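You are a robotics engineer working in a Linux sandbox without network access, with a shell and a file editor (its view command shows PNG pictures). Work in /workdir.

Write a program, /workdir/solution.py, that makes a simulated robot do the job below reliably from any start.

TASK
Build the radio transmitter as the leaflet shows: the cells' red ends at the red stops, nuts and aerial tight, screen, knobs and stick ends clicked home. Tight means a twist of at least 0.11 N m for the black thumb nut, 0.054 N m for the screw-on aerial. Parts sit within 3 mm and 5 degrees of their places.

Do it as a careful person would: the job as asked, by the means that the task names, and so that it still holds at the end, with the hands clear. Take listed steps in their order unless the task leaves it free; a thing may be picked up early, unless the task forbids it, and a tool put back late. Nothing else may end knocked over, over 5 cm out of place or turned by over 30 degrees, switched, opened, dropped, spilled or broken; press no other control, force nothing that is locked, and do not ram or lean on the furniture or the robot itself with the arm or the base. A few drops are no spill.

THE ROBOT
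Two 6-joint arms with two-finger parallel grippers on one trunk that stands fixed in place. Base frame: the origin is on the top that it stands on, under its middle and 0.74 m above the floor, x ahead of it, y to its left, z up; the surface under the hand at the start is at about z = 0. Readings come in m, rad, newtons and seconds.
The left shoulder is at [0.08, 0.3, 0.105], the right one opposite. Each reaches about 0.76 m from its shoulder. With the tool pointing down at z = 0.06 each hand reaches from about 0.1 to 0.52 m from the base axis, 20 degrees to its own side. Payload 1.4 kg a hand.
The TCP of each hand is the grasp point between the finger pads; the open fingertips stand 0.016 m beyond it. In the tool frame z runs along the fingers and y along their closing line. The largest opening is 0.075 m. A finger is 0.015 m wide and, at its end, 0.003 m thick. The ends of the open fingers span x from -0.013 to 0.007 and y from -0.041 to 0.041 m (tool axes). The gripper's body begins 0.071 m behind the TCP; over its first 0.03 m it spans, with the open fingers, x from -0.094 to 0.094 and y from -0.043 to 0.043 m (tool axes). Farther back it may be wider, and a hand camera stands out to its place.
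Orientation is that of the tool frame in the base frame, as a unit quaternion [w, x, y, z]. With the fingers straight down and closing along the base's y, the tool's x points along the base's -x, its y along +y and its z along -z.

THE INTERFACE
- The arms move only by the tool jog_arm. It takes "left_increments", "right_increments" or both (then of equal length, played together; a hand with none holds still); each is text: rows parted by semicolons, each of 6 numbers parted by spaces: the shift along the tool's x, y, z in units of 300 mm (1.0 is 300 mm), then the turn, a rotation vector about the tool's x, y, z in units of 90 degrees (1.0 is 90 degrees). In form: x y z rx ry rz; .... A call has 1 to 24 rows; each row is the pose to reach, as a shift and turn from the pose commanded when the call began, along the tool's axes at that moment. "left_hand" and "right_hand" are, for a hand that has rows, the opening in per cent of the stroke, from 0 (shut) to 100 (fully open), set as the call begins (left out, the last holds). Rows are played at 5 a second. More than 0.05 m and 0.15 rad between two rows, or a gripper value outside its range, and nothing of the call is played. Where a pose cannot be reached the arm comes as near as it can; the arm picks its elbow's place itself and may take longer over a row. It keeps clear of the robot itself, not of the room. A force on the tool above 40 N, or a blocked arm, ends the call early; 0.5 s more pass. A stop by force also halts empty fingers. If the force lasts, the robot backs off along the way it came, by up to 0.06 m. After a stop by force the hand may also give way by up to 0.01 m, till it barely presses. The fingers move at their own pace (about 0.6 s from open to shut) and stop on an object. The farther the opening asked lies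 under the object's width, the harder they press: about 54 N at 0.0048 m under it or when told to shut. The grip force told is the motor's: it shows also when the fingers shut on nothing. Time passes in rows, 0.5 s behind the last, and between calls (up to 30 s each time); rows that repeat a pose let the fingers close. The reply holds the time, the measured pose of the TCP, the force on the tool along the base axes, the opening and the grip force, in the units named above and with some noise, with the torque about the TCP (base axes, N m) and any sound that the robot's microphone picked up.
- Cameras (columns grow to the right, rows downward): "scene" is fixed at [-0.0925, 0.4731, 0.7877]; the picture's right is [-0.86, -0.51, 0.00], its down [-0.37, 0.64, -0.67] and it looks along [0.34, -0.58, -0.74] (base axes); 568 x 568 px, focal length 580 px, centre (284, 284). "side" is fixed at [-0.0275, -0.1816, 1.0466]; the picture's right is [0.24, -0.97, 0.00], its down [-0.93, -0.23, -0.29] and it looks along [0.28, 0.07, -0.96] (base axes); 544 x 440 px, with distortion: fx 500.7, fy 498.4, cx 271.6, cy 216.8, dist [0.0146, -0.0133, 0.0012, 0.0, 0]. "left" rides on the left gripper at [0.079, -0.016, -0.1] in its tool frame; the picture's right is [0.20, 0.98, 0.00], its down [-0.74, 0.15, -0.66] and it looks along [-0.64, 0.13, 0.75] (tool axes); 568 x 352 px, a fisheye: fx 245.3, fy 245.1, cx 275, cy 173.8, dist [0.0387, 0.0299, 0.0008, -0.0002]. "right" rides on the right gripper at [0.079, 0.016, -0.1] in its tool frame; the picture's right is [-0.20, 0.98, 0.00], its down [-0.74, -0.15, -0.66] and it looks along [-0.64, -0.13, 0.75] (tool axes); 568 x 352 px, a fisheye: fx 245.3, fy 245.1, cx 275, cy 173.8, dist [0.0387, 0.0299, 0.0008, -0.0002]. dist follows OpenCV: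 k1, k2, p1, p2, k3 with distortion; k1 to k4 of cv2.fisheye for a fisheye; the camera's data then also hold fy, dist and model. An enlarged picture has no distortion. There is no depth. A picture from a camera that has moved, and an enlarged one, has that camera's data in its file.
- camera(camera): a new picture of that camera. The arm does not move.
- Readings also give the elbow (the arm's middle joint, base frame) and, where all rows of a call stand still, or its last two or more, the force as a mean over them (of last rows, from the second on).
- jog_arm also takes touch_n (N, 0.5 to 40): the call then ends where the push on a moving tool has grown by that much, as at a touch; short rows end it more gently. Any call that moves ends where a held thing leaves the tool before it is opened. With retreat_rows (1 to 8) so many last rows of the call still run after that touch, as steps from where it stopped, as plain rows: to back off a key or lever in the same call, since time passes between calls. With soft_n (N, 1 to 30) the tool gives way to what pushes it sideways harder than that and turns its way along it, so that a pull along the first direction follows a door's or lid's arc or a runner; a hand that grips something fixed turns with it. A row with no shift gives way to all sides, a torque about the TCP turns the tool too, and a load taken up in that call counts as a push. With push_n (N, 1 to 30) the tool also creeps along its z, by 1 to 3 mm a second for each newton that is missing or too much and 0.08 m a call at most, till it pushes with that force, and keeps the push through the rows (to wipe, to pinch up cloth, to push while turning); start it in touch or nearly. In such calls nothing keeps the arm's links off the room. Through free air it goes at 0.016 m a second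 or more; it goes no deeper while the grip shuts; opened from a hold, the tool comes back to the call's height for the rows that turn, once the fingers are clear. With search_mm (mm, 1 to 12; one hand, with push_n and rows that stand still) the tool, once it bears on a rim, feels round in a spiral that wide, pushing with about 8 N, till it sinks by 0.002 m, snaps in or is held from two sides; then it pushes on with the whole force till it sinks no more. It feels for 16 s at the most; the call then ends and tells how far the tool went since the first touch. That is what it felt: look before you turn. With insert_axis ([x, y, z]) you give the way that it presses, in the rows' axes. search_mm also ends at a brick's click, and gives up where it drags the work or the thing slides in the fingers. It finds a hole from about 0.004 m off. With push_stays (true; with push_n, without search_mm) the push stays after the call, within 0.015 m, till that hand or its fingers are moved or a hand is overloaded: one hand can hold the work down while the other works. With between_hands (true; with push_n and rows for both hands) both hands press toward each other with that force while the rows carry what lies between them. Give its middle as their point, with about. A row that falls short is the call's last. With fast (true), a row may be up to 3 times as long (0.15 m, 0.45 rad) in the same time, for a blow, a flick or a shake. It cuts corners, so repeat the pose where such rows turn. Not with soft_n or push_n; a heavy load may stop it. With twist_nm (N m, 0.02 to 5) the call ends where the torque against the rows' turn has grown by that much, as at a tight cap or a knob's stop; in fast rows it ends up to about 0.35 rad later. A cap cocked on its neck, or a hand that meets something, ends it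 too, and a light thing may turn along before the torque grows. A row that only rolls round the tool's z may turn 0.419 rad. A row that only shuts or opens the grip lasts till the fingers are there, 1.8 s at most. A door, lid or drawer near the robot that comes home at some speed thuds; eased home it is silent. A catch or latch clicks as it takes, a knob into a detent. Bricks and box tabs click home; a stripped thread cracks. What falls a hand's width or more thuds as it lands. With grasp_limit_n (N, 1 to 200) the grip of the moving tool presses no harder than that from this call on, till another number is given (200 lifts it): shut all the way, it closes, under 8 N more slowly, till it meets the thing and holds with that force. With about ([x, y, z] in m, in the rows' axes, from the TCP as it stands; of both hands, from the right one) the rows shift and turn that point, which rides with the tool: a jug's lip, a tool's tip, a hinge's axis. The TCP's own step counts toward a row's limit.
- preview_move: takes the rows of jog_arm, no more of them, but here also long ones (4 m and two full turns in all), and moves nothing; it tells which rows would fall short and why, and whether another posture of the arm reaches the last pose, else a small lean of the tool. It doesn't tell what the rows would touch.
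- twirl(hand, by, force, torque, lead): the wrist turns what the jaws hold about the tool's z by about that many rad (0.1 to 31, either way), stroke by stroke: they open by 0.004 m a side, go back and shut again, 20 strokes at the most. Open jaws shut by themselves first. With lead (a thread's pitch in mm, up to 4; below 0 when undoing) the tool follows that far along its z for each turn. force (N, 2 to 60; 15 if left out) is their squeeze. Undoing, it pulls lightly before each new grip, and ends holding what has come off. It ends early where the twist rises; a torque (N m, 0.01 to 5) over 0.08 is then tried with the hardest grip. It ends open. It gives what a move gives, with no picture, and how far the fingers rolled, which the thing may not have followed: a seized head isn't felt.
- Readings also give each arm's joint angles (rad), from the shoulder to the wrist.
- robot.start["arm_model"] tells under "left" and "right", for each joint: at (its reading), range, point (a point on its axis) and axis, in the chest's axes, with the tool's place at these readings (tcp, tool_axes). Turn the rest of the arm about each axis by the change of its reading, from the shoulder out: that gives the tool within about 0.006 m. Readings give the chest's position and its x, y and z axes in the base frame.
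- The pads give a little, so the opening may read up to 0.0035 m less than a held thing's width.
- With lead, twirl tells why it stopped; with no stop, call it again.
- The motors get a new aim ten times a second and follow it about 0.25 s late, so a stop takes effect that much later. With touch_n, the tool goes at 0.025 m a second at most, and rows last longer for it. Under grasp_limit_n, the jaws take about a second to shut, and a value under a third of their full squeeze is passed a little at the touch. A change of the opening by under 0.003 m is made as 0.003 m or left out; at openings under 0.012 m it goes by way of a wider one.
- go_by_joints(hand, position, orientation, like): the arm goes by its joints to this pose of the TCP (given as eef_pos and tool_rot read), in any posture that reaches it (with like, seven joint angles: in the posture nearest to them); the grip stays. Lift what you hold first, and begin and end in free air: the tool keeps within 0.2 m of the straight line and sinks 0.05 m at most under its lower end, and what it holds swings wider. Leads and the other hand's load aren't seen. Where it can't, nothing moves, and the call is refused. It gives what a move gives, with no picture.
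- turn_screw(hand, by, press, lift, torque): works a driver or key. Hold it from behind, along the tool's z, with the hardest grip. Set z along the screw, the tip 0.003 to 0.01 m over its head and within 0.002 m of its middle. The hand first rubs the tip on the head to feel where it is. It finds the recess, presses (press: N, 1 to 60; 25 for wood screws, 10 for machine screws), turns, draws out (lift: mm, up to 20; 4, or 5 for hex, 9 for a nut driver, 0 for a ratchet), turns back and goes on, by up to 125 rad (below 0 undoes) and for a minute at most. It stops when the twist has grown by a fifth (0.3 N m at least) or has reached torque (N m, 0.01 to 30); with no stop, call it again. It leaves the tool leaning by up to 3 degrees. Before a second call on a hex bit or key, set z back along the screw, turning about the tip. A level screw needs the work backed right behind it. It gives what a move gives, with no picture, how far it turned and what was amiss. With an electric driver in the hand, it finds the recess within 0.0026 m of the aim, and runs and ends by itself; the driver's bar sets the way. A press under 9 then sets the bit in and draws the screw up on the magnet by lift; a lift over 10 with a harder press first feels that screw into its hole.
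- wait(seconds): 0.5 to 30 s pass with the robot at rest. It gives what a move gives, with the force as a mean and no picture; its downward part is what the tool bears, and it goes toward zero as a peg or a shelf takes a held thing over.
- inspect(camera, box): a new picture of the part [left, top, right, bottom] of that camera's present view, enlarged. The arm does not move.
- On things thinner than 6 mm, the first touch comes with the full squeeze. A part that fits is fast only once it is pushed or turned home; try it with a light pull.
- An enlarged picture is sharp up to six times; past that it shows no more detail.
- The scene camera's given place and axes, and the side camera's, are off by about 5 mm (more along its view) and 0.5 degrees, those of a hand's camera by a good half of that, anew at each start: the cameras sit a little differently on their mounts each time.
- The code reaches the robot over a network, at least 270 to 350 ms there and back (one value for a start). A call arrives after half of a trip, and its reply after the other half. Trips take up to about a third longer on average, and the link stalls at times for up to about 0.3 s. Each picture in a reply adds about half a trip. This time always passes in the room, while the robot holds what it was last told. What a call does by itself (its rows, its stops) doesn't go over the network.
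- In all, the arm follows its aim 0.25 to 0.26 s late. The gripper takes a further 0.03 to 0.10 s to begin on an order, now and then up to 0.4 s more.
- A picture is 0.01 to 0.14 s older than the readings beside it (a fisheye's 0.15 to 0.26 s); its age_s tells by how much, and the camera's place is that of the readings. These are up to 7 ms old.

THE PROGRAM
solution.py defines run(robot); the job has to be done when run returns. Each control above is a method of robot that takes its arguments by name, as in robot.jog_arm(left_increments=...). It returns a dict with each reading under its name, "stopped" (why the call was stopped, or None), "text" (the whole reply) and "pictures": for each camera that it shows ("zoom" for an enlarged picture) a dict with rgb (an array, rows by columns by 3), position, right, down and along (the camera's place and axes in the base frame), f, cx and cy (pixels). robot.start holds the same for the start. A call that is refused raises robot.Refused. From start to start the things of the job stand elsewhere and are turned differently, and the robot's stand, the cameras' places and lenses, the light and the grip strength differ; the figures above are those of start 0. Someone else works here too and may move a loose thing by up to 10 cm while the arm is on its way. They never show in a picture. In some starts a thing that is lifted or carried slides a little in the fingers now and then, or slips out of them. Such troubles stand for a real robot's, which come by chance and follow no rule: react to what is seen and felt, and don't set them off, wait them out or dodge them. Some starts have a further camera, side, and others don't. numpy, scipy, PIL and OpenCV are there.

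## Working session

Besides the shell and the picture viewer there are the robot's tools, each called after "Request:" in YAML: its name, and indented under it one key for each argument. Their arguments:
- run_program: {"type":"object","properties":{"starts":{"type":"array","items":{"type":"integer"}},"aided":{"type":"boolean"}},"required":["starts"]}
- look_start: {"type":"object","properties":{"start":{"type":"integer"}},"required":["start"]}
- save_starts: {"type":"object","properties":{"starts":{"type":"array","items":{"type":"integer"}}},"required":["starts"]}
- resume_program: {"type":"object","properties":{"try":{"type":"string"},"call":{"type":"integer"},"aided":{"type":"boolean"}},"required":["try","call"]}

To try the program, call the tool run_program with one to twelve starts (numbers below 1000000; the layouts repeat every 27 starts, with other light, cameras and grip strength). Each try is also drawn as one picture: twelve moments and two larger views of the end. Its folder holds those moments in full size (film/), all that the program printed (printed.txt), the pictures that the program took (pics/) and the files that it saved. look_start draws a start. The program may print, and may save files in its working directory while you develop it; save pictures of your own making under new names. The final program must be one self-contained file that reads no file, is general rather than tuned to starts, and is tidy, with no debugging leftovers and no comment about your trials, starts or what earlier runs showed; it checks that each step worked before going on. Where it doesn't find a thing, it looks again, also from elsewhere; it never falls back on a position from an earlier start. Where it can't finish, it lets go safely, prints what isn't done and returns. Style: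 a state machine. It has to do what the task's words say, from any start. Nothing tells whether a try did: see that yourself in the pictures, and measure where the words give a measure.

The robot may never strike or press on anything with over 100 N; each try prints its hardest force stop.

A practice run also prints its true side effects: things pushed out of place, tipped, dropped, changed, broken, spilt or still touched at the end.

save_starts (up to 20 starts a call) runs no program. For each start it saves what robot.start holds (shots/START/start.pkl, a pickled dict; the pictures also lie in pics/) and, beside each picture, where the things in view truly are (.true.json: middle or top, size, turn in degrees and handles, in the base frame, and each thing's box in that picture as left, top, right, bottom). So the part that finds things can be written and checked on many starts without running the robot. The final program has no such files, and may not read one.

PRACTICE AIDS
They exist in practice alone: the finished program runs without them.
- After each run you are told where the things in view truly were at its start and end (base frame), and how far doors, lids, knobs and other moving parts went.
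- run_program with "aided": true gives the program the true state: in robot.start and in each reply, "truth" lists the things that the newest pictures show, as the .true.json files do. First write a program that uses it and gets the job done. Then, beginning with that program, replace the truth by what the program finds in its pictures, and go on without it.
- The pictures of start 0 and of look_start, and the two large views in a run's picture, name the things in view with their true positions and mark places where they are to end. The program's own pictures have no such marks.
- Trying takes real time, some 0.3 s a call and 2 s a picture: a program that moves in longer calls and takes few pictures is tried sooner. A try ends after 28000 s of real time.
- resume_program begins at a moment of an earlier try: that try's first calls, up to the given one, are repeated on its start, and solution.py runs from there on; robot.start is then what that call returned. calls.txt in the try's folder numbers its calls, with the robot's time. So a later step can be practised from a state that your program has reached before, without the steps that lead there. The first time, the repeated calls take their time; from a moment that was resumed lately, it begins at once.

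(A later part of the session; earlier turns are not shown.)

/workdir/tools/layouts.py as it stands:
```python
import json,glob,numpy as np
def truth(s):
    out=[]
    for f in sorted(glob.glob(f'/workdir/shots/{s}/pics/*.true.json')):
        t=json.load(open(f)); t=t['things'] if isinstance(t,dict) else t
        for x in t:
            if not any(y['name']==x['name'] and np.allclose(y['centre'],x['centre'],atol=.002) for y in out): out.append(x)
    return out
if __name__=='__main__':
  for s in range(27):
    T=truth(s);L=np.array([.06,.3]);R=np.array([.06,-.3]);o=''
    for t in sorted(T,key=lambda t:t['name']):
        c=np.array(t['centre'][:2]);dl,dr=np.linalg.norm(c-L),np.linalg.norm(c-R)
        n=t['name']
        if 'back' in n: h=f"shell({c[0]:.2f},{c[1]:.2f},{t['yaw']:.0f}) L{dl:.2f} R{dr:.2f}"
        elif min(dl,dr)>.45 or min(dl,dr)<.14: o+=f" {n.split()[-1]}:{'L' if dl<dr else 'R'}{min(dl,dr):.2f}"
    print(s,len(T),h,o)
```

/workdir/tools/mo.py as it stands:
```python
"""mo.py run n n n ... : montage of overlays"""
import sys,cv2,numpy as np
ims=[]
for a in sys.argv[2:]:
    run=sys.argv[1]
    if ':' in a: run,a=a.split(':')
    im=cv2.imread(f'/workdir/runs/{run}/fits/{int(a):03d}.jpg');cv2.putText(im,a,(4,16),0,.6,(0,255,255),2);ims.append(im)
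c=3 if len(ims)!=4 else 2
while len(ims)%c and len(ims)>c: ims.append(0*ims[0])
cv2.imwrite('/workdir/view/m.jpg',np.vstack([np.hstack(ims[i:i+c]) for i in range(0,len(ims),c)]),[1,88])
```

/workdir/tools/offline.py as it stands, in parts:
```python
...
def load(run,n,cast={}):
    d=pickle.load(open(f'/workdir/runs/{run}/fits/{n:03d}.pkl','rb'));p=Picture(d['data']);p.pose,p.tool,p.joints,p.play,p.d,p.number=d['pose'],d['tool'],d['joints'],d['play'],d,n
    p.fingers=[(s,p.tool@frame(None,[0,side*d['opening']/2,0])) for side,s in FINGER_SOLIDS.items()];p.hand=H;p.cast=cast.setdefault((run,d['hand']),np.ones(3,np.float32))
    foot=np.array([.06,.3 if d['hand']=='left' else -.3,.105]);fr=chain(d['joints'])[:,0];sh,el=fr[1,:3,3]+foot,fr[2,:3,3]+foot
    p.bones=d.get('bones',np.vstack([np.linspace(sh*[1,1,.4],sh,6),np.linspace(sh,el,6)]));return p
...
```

```bash
cd /workdir; F='travel\|take_aim\|stroke\|ORACLE\|merit'; awk '$1>=732 && $1<=776' runs/025_start214/log.txt | grep -v "$F\|glide\|guide" | cut -c1-140; python tools/mo.py 025_start214 122 124 125; python - <<'E'
import pickle
for n in range(121,131):
  d=pickle.load(open(f'runs/025_start214/fits/{n}.pkl','rb'))
  print(n,d['state'][0],d['tool'][:3,3].round(4),[(t['name'][:6],t['centre'],t['tilt']) for t in d['truth'] if 'knob' in t['name'] or 'board' in t['name']])
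E
```

```text
 736 1273.5    press 2.5 [0.32 0.19 1.77 0.04 0.   0.04]
 736 1273.5 == push knob pat 0.92 real 1925 cpu 52 mem 351 h 1.8
 737 1275.1    press 10 [ 0.49  0.02  0.79 -0.07 -0.02 -0.02]
 738 1276.7    press 18 [ 0.22 -0.11 -0.19 -0.09  0.09 -0.01]
 739 1278.3    press 25 [-0.06 -0.49 -1.25 -0.23  0.17 -0.09]
 740 1279.9    press 31 [-1.29 -1.81 -4.89 -0.7   0.65 -0.02]
 741 1281.5    press 36 [-1.43 -1.86 -6.23 -0.86  0.85 -0.01]
 741 1281.5 == retry knob pat 0.92 real 1951 cpu 52 mem 351 h -6.2
 743 1284.7 == put_aside knob pat 0.85 real 1960 cpu 52 mem 351
 743 1284.7 == set_down knob pat 0.80 real 1961 cpu 52 mem 351
 745 1288.2  pic 127 load knob True 0.7 off [ 0.08  0.11 -0.13  0.81 -0.18 -0.01] 
 751 1296.1  pic 128 locate knob True 0.729 446 moved [ 0.74 -0.48 -0.08 -0.    0.    3.16] z -0.1 tilt 0.00
 751 1296.1 == choose knob pat 0.80 real 1977 cpu 53 mem 351
 751 1296.1 plan knob [ 0.1  -0.06  0.01] 2 0.0s [('right', 0, '', 18, 32, 0.0, array([ 0.1 , -0.06,  0.  ])), ('right', 0, '', 18, 32, 0.04
 751 1296.1 == approach knob pat 0.78 real 1977 cpu 53 mem 351
 756 1300.2  pic 129 locate knob True 0.744 455 moved [-0.72  0.47  0.13  0.02  0.01  1.87] z 0.1 tilt 0.02
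 756 1300.2 == grasp knob pat 0.78 real 1981 cpu 53 mem 351
 759 1306.1    jog_arm right {'right_hand': 0.0} F [0.5, -1.3, 0.7] T 0.0 op 0.017 58.7  
 761 1307.8  pic 130 load knob True 0.679 off [-0.16  0.03 -1.68  0.24 -0.04 -0.12] SLID
 761 1307.8 == carry knob pat 0.78 real 1991 cpu 53 mem 351
 763 1312.7  pic 131 load knob True 0.708 off [-0.1  -0.04  0.1   0.01 -0.18 -0.01] 
 763 1312.7  pic 131 locate face shell True 0.854 159 moved [ 0.15  0.04 -0.19 -0.04 -0.01 -0.  ] z 17.7 tilt 0.36
 763 1312.7 == align knob pat 0.78 real 2000 cpu 54 mem 351
 766 1315.2  pic 132 load knob True 0.72 off [ 0.1  -0.   -0.1   0.01  0.21 -0.03] 
 766 1315.2  pic 132 locate face shell True 0.877 153 moved [ 0.16 -0.04  0.25  0.02 -0.08  0.11] z 18.0 tilt 0.36
 767 1316.8 == insert knob pat 0.78 real 2007 cpu 54 mem 351
 770 1321.2    press 2.5 [-0.07  0.5   1.48  0.22 -0.05  0.06]
 770 1321.2 == push knob pat 0.78 real 2017 cpu 54 mem 351 h 1.5
 771 1322.8    press 10 [ 0.3   0.25  0.32 -0.01 -0.06 -0.09]
 772 1324.3    jog_arm right {} F [0.1, -0.5, 15.8] T 0.01 op 0.017 58.6  heard: snap
 772 1324.3    press 18 [ 0.13  0.05 -1.74 -0.13  0.04 -0.17]
 772 1324.3 == check knob pat 0.78 real 2024 cpu 54 mem 351 h -1.7
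 776 1328.5  pic 133 locate face shell True 0.589 318 moved [-1.01 -0.38  0.19 -0.04 -0.13  0.09] z 18.2 tilt 0.46
 776 1328.5    seated? knob 0.719 [ 0.88  0.21  1.12 -0.88  0.35 -0.34]
 776 1328.5 == choose stick end pat 1.00 real 2034 cpu 54 mem 351
 776 1328.5 plan stick end [ 0.31 -0.58  0.01] 1 0.9s [('right', -90, '', 14, 28, 0.09, array([ 0.31, -0.59,  0.01])), ('right', -90, '', 14
 776 1328.5 == approach stick end pat 0.97 real 2035 cpu 55 mem 351
121 approach [ 0.4768 -0.3237  0.08  ] [('main b', [0.285, -0.128, 0.033], 0), ('yellow', [0.301, -0.179, 0.049], 0), ('yellow', [0.482, -0.32, 0.008], 0)]
122 grasp [ 0.4733 -0.3214  0.0426] [('main b', [0.285, -0.128, 0.033], 0), ('yellow', [0.301, -0.179, 0.049], 0), ('yellow', [0.482, -0.32, 0.033], 2)]
123 carry [ 0.2609 -0.0779  0.0863] [('main b', [0.285, -0.128, 0.033], 0), ('yellow', [0.301, -0.179, 0.049], 0), ('yellow', [0.269, -0.077, 0.079], 1)]
124 align [ 0.2609 -0.0771  0.0679] [('main b', [0.285, -0.128, 0.033], 0), ('yellow', [0.301, -0.179, 0.049], 0), ('yellow', [0.269, -0.075, 0.06], 1)]
125 carry [ 0.2609 -0.0772  0.0895] [('main b', [0.285, -0.129, 0.033], 0), ('yellow', [0.302, -0.18, 0.049], 0), ('yellow', [0.269, -0.076, 0.081], 1)]
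126 align [ 0.2596 -0.0786  0.0681] [('main b', [0.285, -0.129, 0.033], 0), ('yellow', [0.302, -0.18, 0.049], 0), ('yellow', [0.268, -0.077, 0.06], 1)]
127 set_down [ 0.104  -0.0544  0.0339] [('main b', [0.285, -0.129, 0.033], 0), ('yellow', [0.301, -0.18, 0.049], 0), ('yellow', [0.112, -0.053, 0.027], 1)]
128 set_down [ 0.1053 -0.0568  0.0462] [('main b', [0.285, -0.129, 0.033], 0), ('yellow', [0.301, -0.18, 0.049], 0), ('yellow', [0.112, -0.055, 0.008], 0)]
129 approach [ 0.1044 -0.0554  0.0844] [('main b', [0.285, -0.129, 0.033], 0), ('yellow', [0.301, -0.18, 0.049], 0), ('yellow', [0.112, -0.055, 0.008], 0)]
130 grasp [ 0.1059 -0.0568  0.042 ] [('main b', [0.285, -0.129, 0.033], 0), ('yellow', [0.301, -0.18, 0.049], 0), ('yellow', [0.113, -0.055, 0.033], 0)]
```

View /workdir/view/m.jpg

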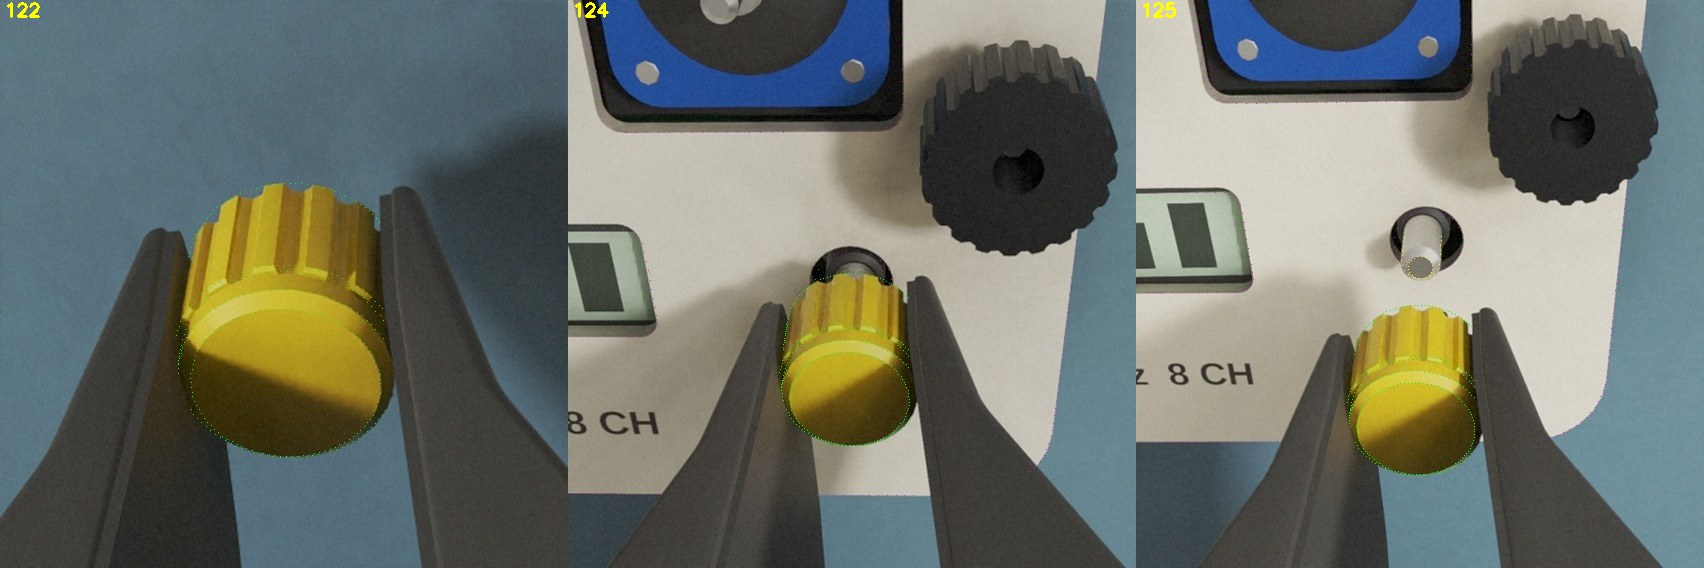

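```bash
cd /workdir; sed -n 135,249p src/c_parts.py; sed -n 1,60p src/b_shapes.py | grep -n "class \|def \|self\.[a-z_, .]* =" | cut -c1-170; grep -n "def flat" -A4 src/a_head.py; sed -n 120,169p src/z_dev.py
```

```text
def aerial():
    return [rod(0, 0, "gold", (0, 15.6), (9.3, 15.6)), rod(0, 0, "dark", (9.3, 15.2), (18.6, 15.2), (20.1, 12.4)),
            rod(0, 0, "dark", (20.1, 10.7), (51, 10.7), (55.4, 6.4))]


def cell_tray():
    return [block(0, 0, 0, 4, 63, 82, "white")] + [
        block(x, y + dy, 4, 12, 8, 2, "white", lines=False) for x in (-20, 20) for y in (-24, 24) for dy in (-10.3, 10.3)]


class Grip:
    """A way to hold a part: the tool's pose in the part's frame and the width between the pads.

    In a rough grip the part may turn between the pads, down to its least width.
    """

    def __init__(self, pose, width, lean, cost, least=None):
        self.pose, self.width, self.lean, self.cost = pose, width, lean, cost
        self.rough, self.least = least is not None, least or width


class Kind:
    """A kind of thing. turns is how often it repeats about its z (0: round); sites are where the pads may go.

    A site is a point, the heading of the closing line, the width there, how far the fingertips reach
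    past the point, and the leans of the tool from the part's z, all in mm and degrees.
    telltale is the colour that gives it away, the tones in which that shows, and the least and most mm2 of them.
    """

    def __init__(self, name, pieces, turns, telltale, sites=(), stances=((0, 0),), count=1):
        self.name, self.turns, self.telltale, self.count = name, turns, telltale, count
        self.shape = Shape(pieces, np.clip(np.ptp(Shape(pieces, 9).corners, axis=0).max() / (70 * MM), 0.5, 1.5))
        self.size = norm(self.shape.high - self.shape.low)
        self.skin = self.shape.skin(500 if self.size > 0.1 else 260)
        self.stances = [self.resting(rot_y(pitch * DEG) @ rot_z(roll * DEG)) for pitch, roll in stances]
        self.grips = [grip for rank, site in enumerate(sites) for grip in self.grips_at(rank, *site)]
        self.rough_grips = [grip for rest in self.stances if not turns and abs(rest[2, 2]) < 0.7 for grip in self.fetches(rest)]

    def resting(self, turn):
        """The pose so turned that rests on the table with its middle over the origin."""
        middle = turn @ self.shape.middle
        return frame(turn, [-middle[0], -middle[1], -(self.shape.corners @ turn[2]).min()])

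    def spins(self, pose):
        """The poses that the part can't be told from; a lying round part gets its y level."""
        if self.turns:
            angles = np.arange(self.turns) * 2 * np.pi / self.turns
        elif abs(pose[2, 2]) > 0.7:
            angles = np.arange(18) * 20 * DEG
        else:
            angles = math.atan2(pose[2, 1], pose[2, 0]) + np.array([0, np.pi])
        return np.array([pose @ frame(rot_z(angle)) for angle in angles])

    def nearest(self, pose, other):
        """Of the poses that the part can't be told from, the one that is turned most like the other."""
        return max(self.spins(pose), key=lambda spun: np.sum(spun[:3, :3] * other[:3, :3]))

    def grips_at(self, rank, point, closing, width, bite, leans):
        for flip, lean in itertools.product((0,) if self.turns % 2 == 0 else (0, 180), leans):
            turn = rot_z((closing + flip - 90) * DEG) @ DOWN @ rot_y(lean * DEG)
            hand = np.vstack([cloud.at((width + 3) * MM) for cloud in (FINGER_ENDS, HAND_BODY)])
            for depth in np.arange(bite, -0.1, -0.5):
                pose = frame(turn, np.array(point) * MM) @ frame(None, [0, 0, depth * MM - FINGERTIP])
                tools = [spun @ pose for stance in self.stances for spun in self.spins(stance)]
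                lowest = [carry(tool, FINGER_ENDS.at(width * MM))[:, 2].min() for tool in tools if tool[2, 2] < -0.6]
                if lowest and min(lowest) > 1.1 * MM and depth_in(self.shape.solids, carry(pose, hand)) < -0.2 * MM:
                    yield Grip(pose, width * MM, lean, 0.15 * rank)
                    break

    def fetches(self, rest):
        """Rough grips for a round part that lies in a tight place: tilted, askew, or by its ends."""
        across, length, middle = self.grips[-1].width, self.shape.high[2] - self.shape.low[2], carry(rest, self.shape.middle)
        swings = {0: 0.4, 90: 0.7, -22: 1.0, 22: 1.0, **dict.fromkeys((-45, 45, -68, 68) if length < 0.03 else (), 1.2)}
        for swing, flip, tilt, lean in itertools.product(swings, (0, 180), (0, -13, 13, -25, 25), (0, 20, -20, 30, 38, -38, -48)):
            cos, sin = math.cos(swing * DEG), abs(math.sin(swing * DEG))
            width = min(across * cos + length * sin, (across + 12 * MM * sin) / cos)
            turn = rot_z((swing + flip) * DEG) @ DOWN @ rot_x(tilt * DEG) @ rot_y(lean * DEG)
            tool = frame(turn, middle) @ frame(None, [0, 0, 4 * MM - FINGERTIP])
            rise = unit(UP - turn[2, 1] * turn[:, 1])
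            excess = max(1.1 * MM - carry(tool, FINGER_ENDS.at(width + 6 * MM))[:, 2].min(), 0) / rise[2]
            bite = 4 * MM + excess * rise @ turn[:, 2]
            if bite > (0 if 0 < abs(swing) < 90 else -1.5 * MM):
                yield Grip(inverse(rest) @ shifted(tool, excess * rise), width, lean, swings[swing] + 0.012 * abs(tilt) + 60 * excess, across)


UPRIGHT = (0, 20, -20, 38, -38)
TURNING = (40, 70, -70, 90, -90, 110, -110, 140, -140, 160, -160, 180)
ACROSS = (90, -90, 70, -70, 110, -110, 52, -52, 128, -128)
LYING, ANY_SIDE = ((0, 0), (90, 0), (180, 0)), ((0, 0), (90, 0), (90, 90))
EVERY_WAY = UPRIGHT + TURNING
BACK = Kind("back shell", back_shell(), 1, ("dark", "dark grey light red", 9000, 50000))
FACE = Kind("face shell", face_shell(), 1, ("white", "light grey", 8000, 45000),
            [((0, 6, 30), 0, 12.1, 5.5, UPRIGHT), ((0, 6, 30), 90, 19.7, 5.5, UPRIGHT)])
BOARD = Kind("board", board(), 1, ("green", "green", 500, 5000),
             [((0, 0, 7), 90, 12.15, 4, UPRIGHT), ((0, 0, 7), 0, 31.1, 4, UPRIGHT)])
SCREEN = Kind("screen", screen(), 1, ("orange", "orange yellow", 20, 500),
              [((0, 0, 15), 90, 24.1, 6, UPRIGHT), ((0, 0, 15), 0, 55.8, 6, EVERY_WAY)])
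CELL = Kind("cell", cell(), 0, ("green", "green", 250, 2600),
            [((0, 0, z), 90, 18, 3, ACROSS) for z in (0, -6, 6, -13, 13)], ((90, 0),), 2)
TOGGLE = Kind("toggle", toggle(), 4, ("green", "green", 70, 1200), [((0, 0, 20), 90, 16, 5, EVERY_WAY)], ANY_SIDE[:2], 2)
MODULE = Kind("module", module(), 2, ("orange", "orange red yellow", 350, 2500),
              [((0, 0, 19), 90, 22, 4, EVERY_WAY), ((0, 0, 19), 0, 34, 4, EVERY_WAY)], ANY_SIDE)
RED_GIMBAL = Kind("red gimbal", gimbal("red"), 4, ("red", "red", 150, 1800), [((0, 0, 21), 90, 42, 5, EVERY_WAY)], ANY_SIDE[:2])
BLUE_GIMBAL = Kind("blue gimbal", gimbal("blue"), 4, ("dark", "dark grey light blue", 700, 7000),
                   [((0, 0, 21), 90, 42, 5, EVERY_WAY)], ANY_SIDE[:2])
NUT = Kind("thumb nut", nut(), 0, ("dark", "dark", 130, 1600), [((0, 0, 13.5), 90, 21.8, 5.5, EVERY_WAY)], LYING, 2)
KNOB = Kind("knob", knob(), 0, ("yellow", "yellow orange", 100, 700), [((0, 0, 8), 90, 17.9, 5, EVERY_WAY)], LYING, 2)
STICK_END = Kind("stick end", stick_end(), 0, ("silver", "light grey", 50, 700), [((0, 0, 15.5), 90, 13.5, 5, EVERY_WAY)], LYING, 2)
AERIAL = Kind("aerial", aerial(), 0, ("gold", "orange yellow", 25, 350),
              [((0, 0, 13), 90, 15.3, 5, UPRIGHT), ((0, 0, 31), 90, 10.7, 4, (45,) + TURNING[1:])], ((0, 0), (93, 0)))
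TRAY = Kind("cell tray", cell_tray(), 2, ("white", "light", 1500, 9000))
KINDS = (BACK, FACE, BOARD, RED_GIMBAL, BLUE_GIMBAL, MODULE, CELL, SCREEN, TOGGLE, KNOB, AERIAL, TRAY, NUT, STICK_END)

4:def oblong(x, y, z, length, width, radius=0.0):
13:def circle(x, y, z, diameter, corners=20):
19:def strewn(outline, pitch):
25:class Solid:
28:    def __init__(self, rings, colour, lines=True):
29:        self.rings, self.colour, self.lines = np.array(rings), colour, lines
31:        self.sides = unit(np.cross(np.roll(high, -1, 1) - low, high - np.roll(low, -1, 1)))
33:        self.ends = unit(np.array([-np.cross(first - first.mean(0), np.roll(first, -1, 0) - first.mean(0)).sum(0),
35:        self.corners = self.rings.reshape(-1, 3)
36:        self.normals = np.vstack([self.sides.reshape(-1, 3), self.ends])
37:        self.offsets = (self.corners @ self.normals.T).max(0)
38:        self.middle = (self.corners.min(0) + self.corners.max(0)) / 2
39:        self.radius = norm(self.corners - self.middle).max()
41:    def moved(self, pose):
44:    def edges(self):
54:    def faces(self):
60:class Mark:
94:def flat(pose):
95-    """The pose put level on the table."""
96-    return frame(rot_z(heading(pose[:3, 0])), pose[:3, 3] * [1, 1, 0])
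    if force: note('   press', force, gap(self.pose, DEV['job'].over_seat(0)) * SC)
    return r
@_wrap(Hand, 'reaches')
def _(old, self, *a):
    r = old(self, *a); DEV['calls'] += 1
    if not r: note('   ORACLE bars', self.name, a[0][:3, 3])
    return r
@_wrap(Hand, 'stroke')
def _(old, self, path, *a, **k):
    q = self.joints[5]; r = old(self, path, *a, **k); note('   stroke', len(path), 'by %.2f' % (self.joints[5] - q), 'left', gap(self.arm.links(path[-1], self.play)[6, 0], self.pose) * SC); return r
@_wrap(Job, 'go')
def _(old, self, hand, pose, *a):
    r = old(self, hand, pose, *a)
    if not r: note('   NOGO', hand.name, pose[:3, 3])
    return r
@_wrap(Sight, 'refine')
def _(old, self, picture, thing, *a):
    r = old(self, picture, thing, *a); note('   guide', thing.kind.name, r.score, r.count, gap(r.pose, thing.pose) * SC); return r
@_wrap(globals(), 'match')
def _(old, picture, shape, poses, *a):
    r = old(picture, shape, poses, *a)
    if DEV['state'][0] == 'check' and shape is DEV['job'].thing.shape: note('   seated?', shape.name, r.score, gap(r.pose, poses[0]) * SC)
    return r
def _checkpoint(j):
    os.makedirs('ck', exist_ok=True); cal = j.sight.calibration
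    pickle.dump(dict(reading=[h.reading for h in j.body.hands], arms=[(h.arm.mount, h.arm.errors, h.play, h.lens.data) for h in j.body.hands], sightings=[cal.sightings[a] for a in cal.arms], spots=cal.spots, doubt=cal.doubt,
        things=[(t.kind.name, t.pose, t.doubt, t.spot) for t in j.things], steps=[STEPS.index(s) for s in j.steps], seated={STEPS.index(s): j.things.index(t) for s, t in j.seated.items()},
        casts=[h.cast for h in j.body.hands], chart=(np.packbits(j.chart.bare), np.packbits(j.chart.explained), j.chart.wall)), open('ck/%04d.pkl' % DEV['calls'], 'wb'))
def _resume(j):
    ck = pickle.load(open(DEV['ck'], 'rb')); cal = j.sight.calibration; kinds = {k.name: k for k in globals().values() if isinstance(k, Kind)}
    for h, (mount, errors, play, lens), s, cast in zip(j.body.hands, ck['arms'], ck['sightings'], ck['casts']):
        h.arm.mount, h.arm.errors, h.play, h.lens = mount, errors, play, Picture(lens); cal.sightings[h.arm] = s; h.cast[:] = cast
    cal.spots, cal.doubt = ck['spots'], ck['doubt']
    for name, pose, doubt, spot in ck['things']:
        j.things.append(Thing(kinds[name], pose, doubt)); j.things[-1].spot = spot
    j.steps[:] = [STEPS[i] for i in ck['steps']]; j.seated.update({STEPS[s]: j.things[t] for s, t in ck['seated'].items()})
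    c = j.chart; c.bare, c.explained = (np.unpackbits(x)[:c.x.size].reshape(c.x.shape) > 0 for x in ck['chart'][:2]); c.wall = ck['chart'][2]; c.update(j.things)
    DEV['calls'] = int(os.path.basename(DEV['ck'])[:4])
    return j.choose
if os.path.exists('/workdir/resume.txt'):
    DEV['ck'] = open('/workdir/resume.txt').read().strip(); DEV['first'] = _resume
_final = run
def run(robot):
    if 'ck' in DEV:
        for h, a in zip(('left', 'right'), pickle.load(open(DEV['ck'], 'rb'))['arms']):
            if h not in robot.start.setdefault('pictures', {}): robot.start['pictures'][h] = robot.camera(camera=h)['pictures'][h]
    try: _final(_Robot(robot))
    except Exception:
        note(traceback.format_exc()); print(traceback.format_exc()[-600:])
    _flush(); note('end real %.0f cpu %.0f' % (time.time() - DEV['t0'], time.process_time()))
```

```bash
cd /workdir; cat tools/relocate.py | head -30; cat tools/ed.py; sed -n 1,40p tools/plan.py | cut -c1-220; ls runs/025_start215/ck | tail -3;  ls runs/025_start209/ck | tail -3
```

```text
"""relocate.py kindname runs... : repeats Sight.locate on saved approach pictures"""
import sys,glob;sys.path.insert(0,'/workdir/tools')
from plan import *
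kind=NAMED[sys.argv[1]]
for run in sorted(sum((glob.glob(f'/workdir/runs/{r}') for r in sys.argv[2:]),[])):
    cks=sorted(glob.glob(run+'/ck/*.pkl'))
    if not cks: continue
    j=make(cks[0]);j.things.clear();j.sight.sway=lambda *a:spread_of([1]*3,[.2]*3);out=[]
    for f in sorted(glob.glob(run+'/fits/*.pkl')):
        d=pickle.load(open(f,'rb'))
        if not d['state'] or d['state'][0]!='approach': continue
        for name,pose,score,pp in d['fits']:
            if name==kind.name:
                p=Picture(d['data']);h=j.body.hands[d['hand']=='right'];p.pose=d['pose'];p.hand=h;p.joints=d['joints'];p.tool=d['tool']
                p.fingers=[(s,p.tool@frame(None,[0,side*d['opening']/2,0])) for side,s in FINGER_SOLIDS.items()]
                t=Thing(kind,pose,.004);fit=j.sight.locate(p,t)
                out.append('%s %.2f->%.2f turn %.0f z %.1f->%.1f tilt %.0f->%.0f'%(f[-7:-4],score,fit.score if fit else 0,np.degrees(norm(gap(t.pose,kind.nearest(pose,t.pose))[3:])),pose[2,3]*1e3,t.pose[2,3]*1e3,np.degrees(np.arccos(min(pose[2,2],1))),np.degrees(np.arccos(min(t.pose[2,2],1)))))
    print(run[-3:],*out[:4],sep=' | ')
def sub(f,a,b,n=1):
    f='/workdir/src/'+f;s=open(f).read(); assert s.count(a)>=1,(f,a); open(f,'w').write(s.replace(a,b) if n==0 else s.replace(a,b,n))
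def cut(f,a,b,new):
    """replace from marker a up to (not including) marker b; b None = end"""
    f='/workdir/src/'+f;s=open(f).read();i=s.index(a);j=len(s) if b is None else s.index(b,i+1);open(f,'w').write(s[:i]+new+s[j:])
"""plan.py layout|checkpoint ... : walks through the steps with the planner alone"""
import sys,os,pickle,time,types
sys.path.insert(0,'/tmp');sys.path.insert(0,'/workdir/tools')
from core import *
from layouts import truth
np.set_printoptions(precision=2,suppress=True,linewidth=200)
NAMED={k.name:k for k in list(globals().values()) if isinstance(k,Kind)}
Hand.reaches=lambda s,p:True
def make(arg):
    n=int(arg) if arg.isdigit() else int(arg.split('start')[1].split('/')[0])%27
    j=Job(types.SimpleNamespace(start=pickle.load(open(f'/workdir/shots/{n}/start.pkl','rb'))));c=j.chart
    for h in j.body.hands: h.joints=np.array([.1*h.side,-.1,1.6,1.4,0,0])
    if not arg.isdigit():
        ck=pickle.load(open(arg,'rb'))
        for h,a in zip(j.body.hands,ck['arms']): h.arm.mount,h.arm.errors=a[:2]
        j.things+=[Thing(NAMED[a],b,d) for a,b,d,_ in ck['things']];j.steps[:]=[STEPS[i] for i in ck['steps']];j.seated.update({STEPS[s]:j.things[t] for s,t in ck['seated'].items()})
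        c.bare,c.explained=(np.unpackbits(x)[:c.x.size].reshape(c.x.shape)>0 for x in ck['chart'][:2]);c.wall=ck['chart'][2];c.update(j.things);return j
    T=j.things
    for t in truth(n):
        m=t['name'];k=[v for w,v in(('back',BACK),('face',FACE),('board',BOARD),('screen',SCREEN),('cell',CELL),('toggle',TOGGLE),('module',MODULE),('red',RED_GIMBAL),('blue',BLUE_GIMBAL),('nut',NUT),('knob',KNOB),('stic
        T.append(Thing(k,frame(rot_z(t['yaw']*DEG)@rot_y(np.pi/2),t['centre']) if k is CELL else frame(rot_z(t['yaw']*DEG),t['centre'][:2]+[0])@k.stances[k is STICK_END],.004))
    rng=np.random.default_rng(n);WALL=min([t.middle[1]-.11 for t in T]+[-.43]);FOOT=max([t.middle[0]+t.kind.size*.4+.02 for t in T if abs(t.middle[1])<.2]+[.5])
    for k in KINDS:
        while k is not TRAY and sum(t.kind is k for t in T)<k.count:
            p=rng.uniform([.1,WALL+.08],[.46,.1]);t=Thing(k,frame(rot_z(rng.uniform(0,7)),[*p,0])@k.stances[k in(STICK_END,AERIAL)],.004)
            if all(norm(t.middle-o.middle)>.03+(o.kind.size+k.size)*.45 for o in T) and .12<norm(p-[.06,-.3])<.5: T.append(t)
    c.bare=(c.y>WALL)&(c.x>-.05)&(c.x<.72)&~((c.x>FOOT)&(abs(c.y)<.17));c.update(T);return j
def walk(j,verbose=False):
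    out,hops,slow=[],0,0
    for step in list(j.steps):
        if not j.loose(step.kind): out.append('MISSING '+step.kind.name);j.steps.pop(0);continue
        j.thing=t=min(j.loose(step.kind),key=lambda t:norm(t.middle-j.back.middle));at=t.middle;trail=[]
        for hop in range(6):
            t0=time.process_time();P=j.planner(t);goals=j.goals(P);a,b=P.transfer(t,goals);slow=max(slow,time.process_time()-t0)
            if a is None: out.append('%s@%s %s here%d seat%s'%(step.kind.name,t.middle[:2],'NOWAY' if goals else 'NOSEAT',len(P.stances(t.kind,t.kind.grips,t.rested,LIFT)),j.seat[:2,3]));break
            trail.append('%s%d%s(%.1f,%.1f)'%(a.hand.name[0],a.grip.lean,'r'*a.grip.rough,a.cost,b.cost))
            if b in goals.values(): break
            t.pose=b.part;hops+=1
        else: out.append('LOOP %s %s'%(step.kind.name,trail))
        if verbose or (a and max(a.cost,b.cost)>2): out.append('%s@%s %s'%(step.kind.name,at[:2],' '.join(trail)))
1453.pkl
1474.pkl
1640.pkl
0423.pkl
0450.pkl
0488.pkl
```

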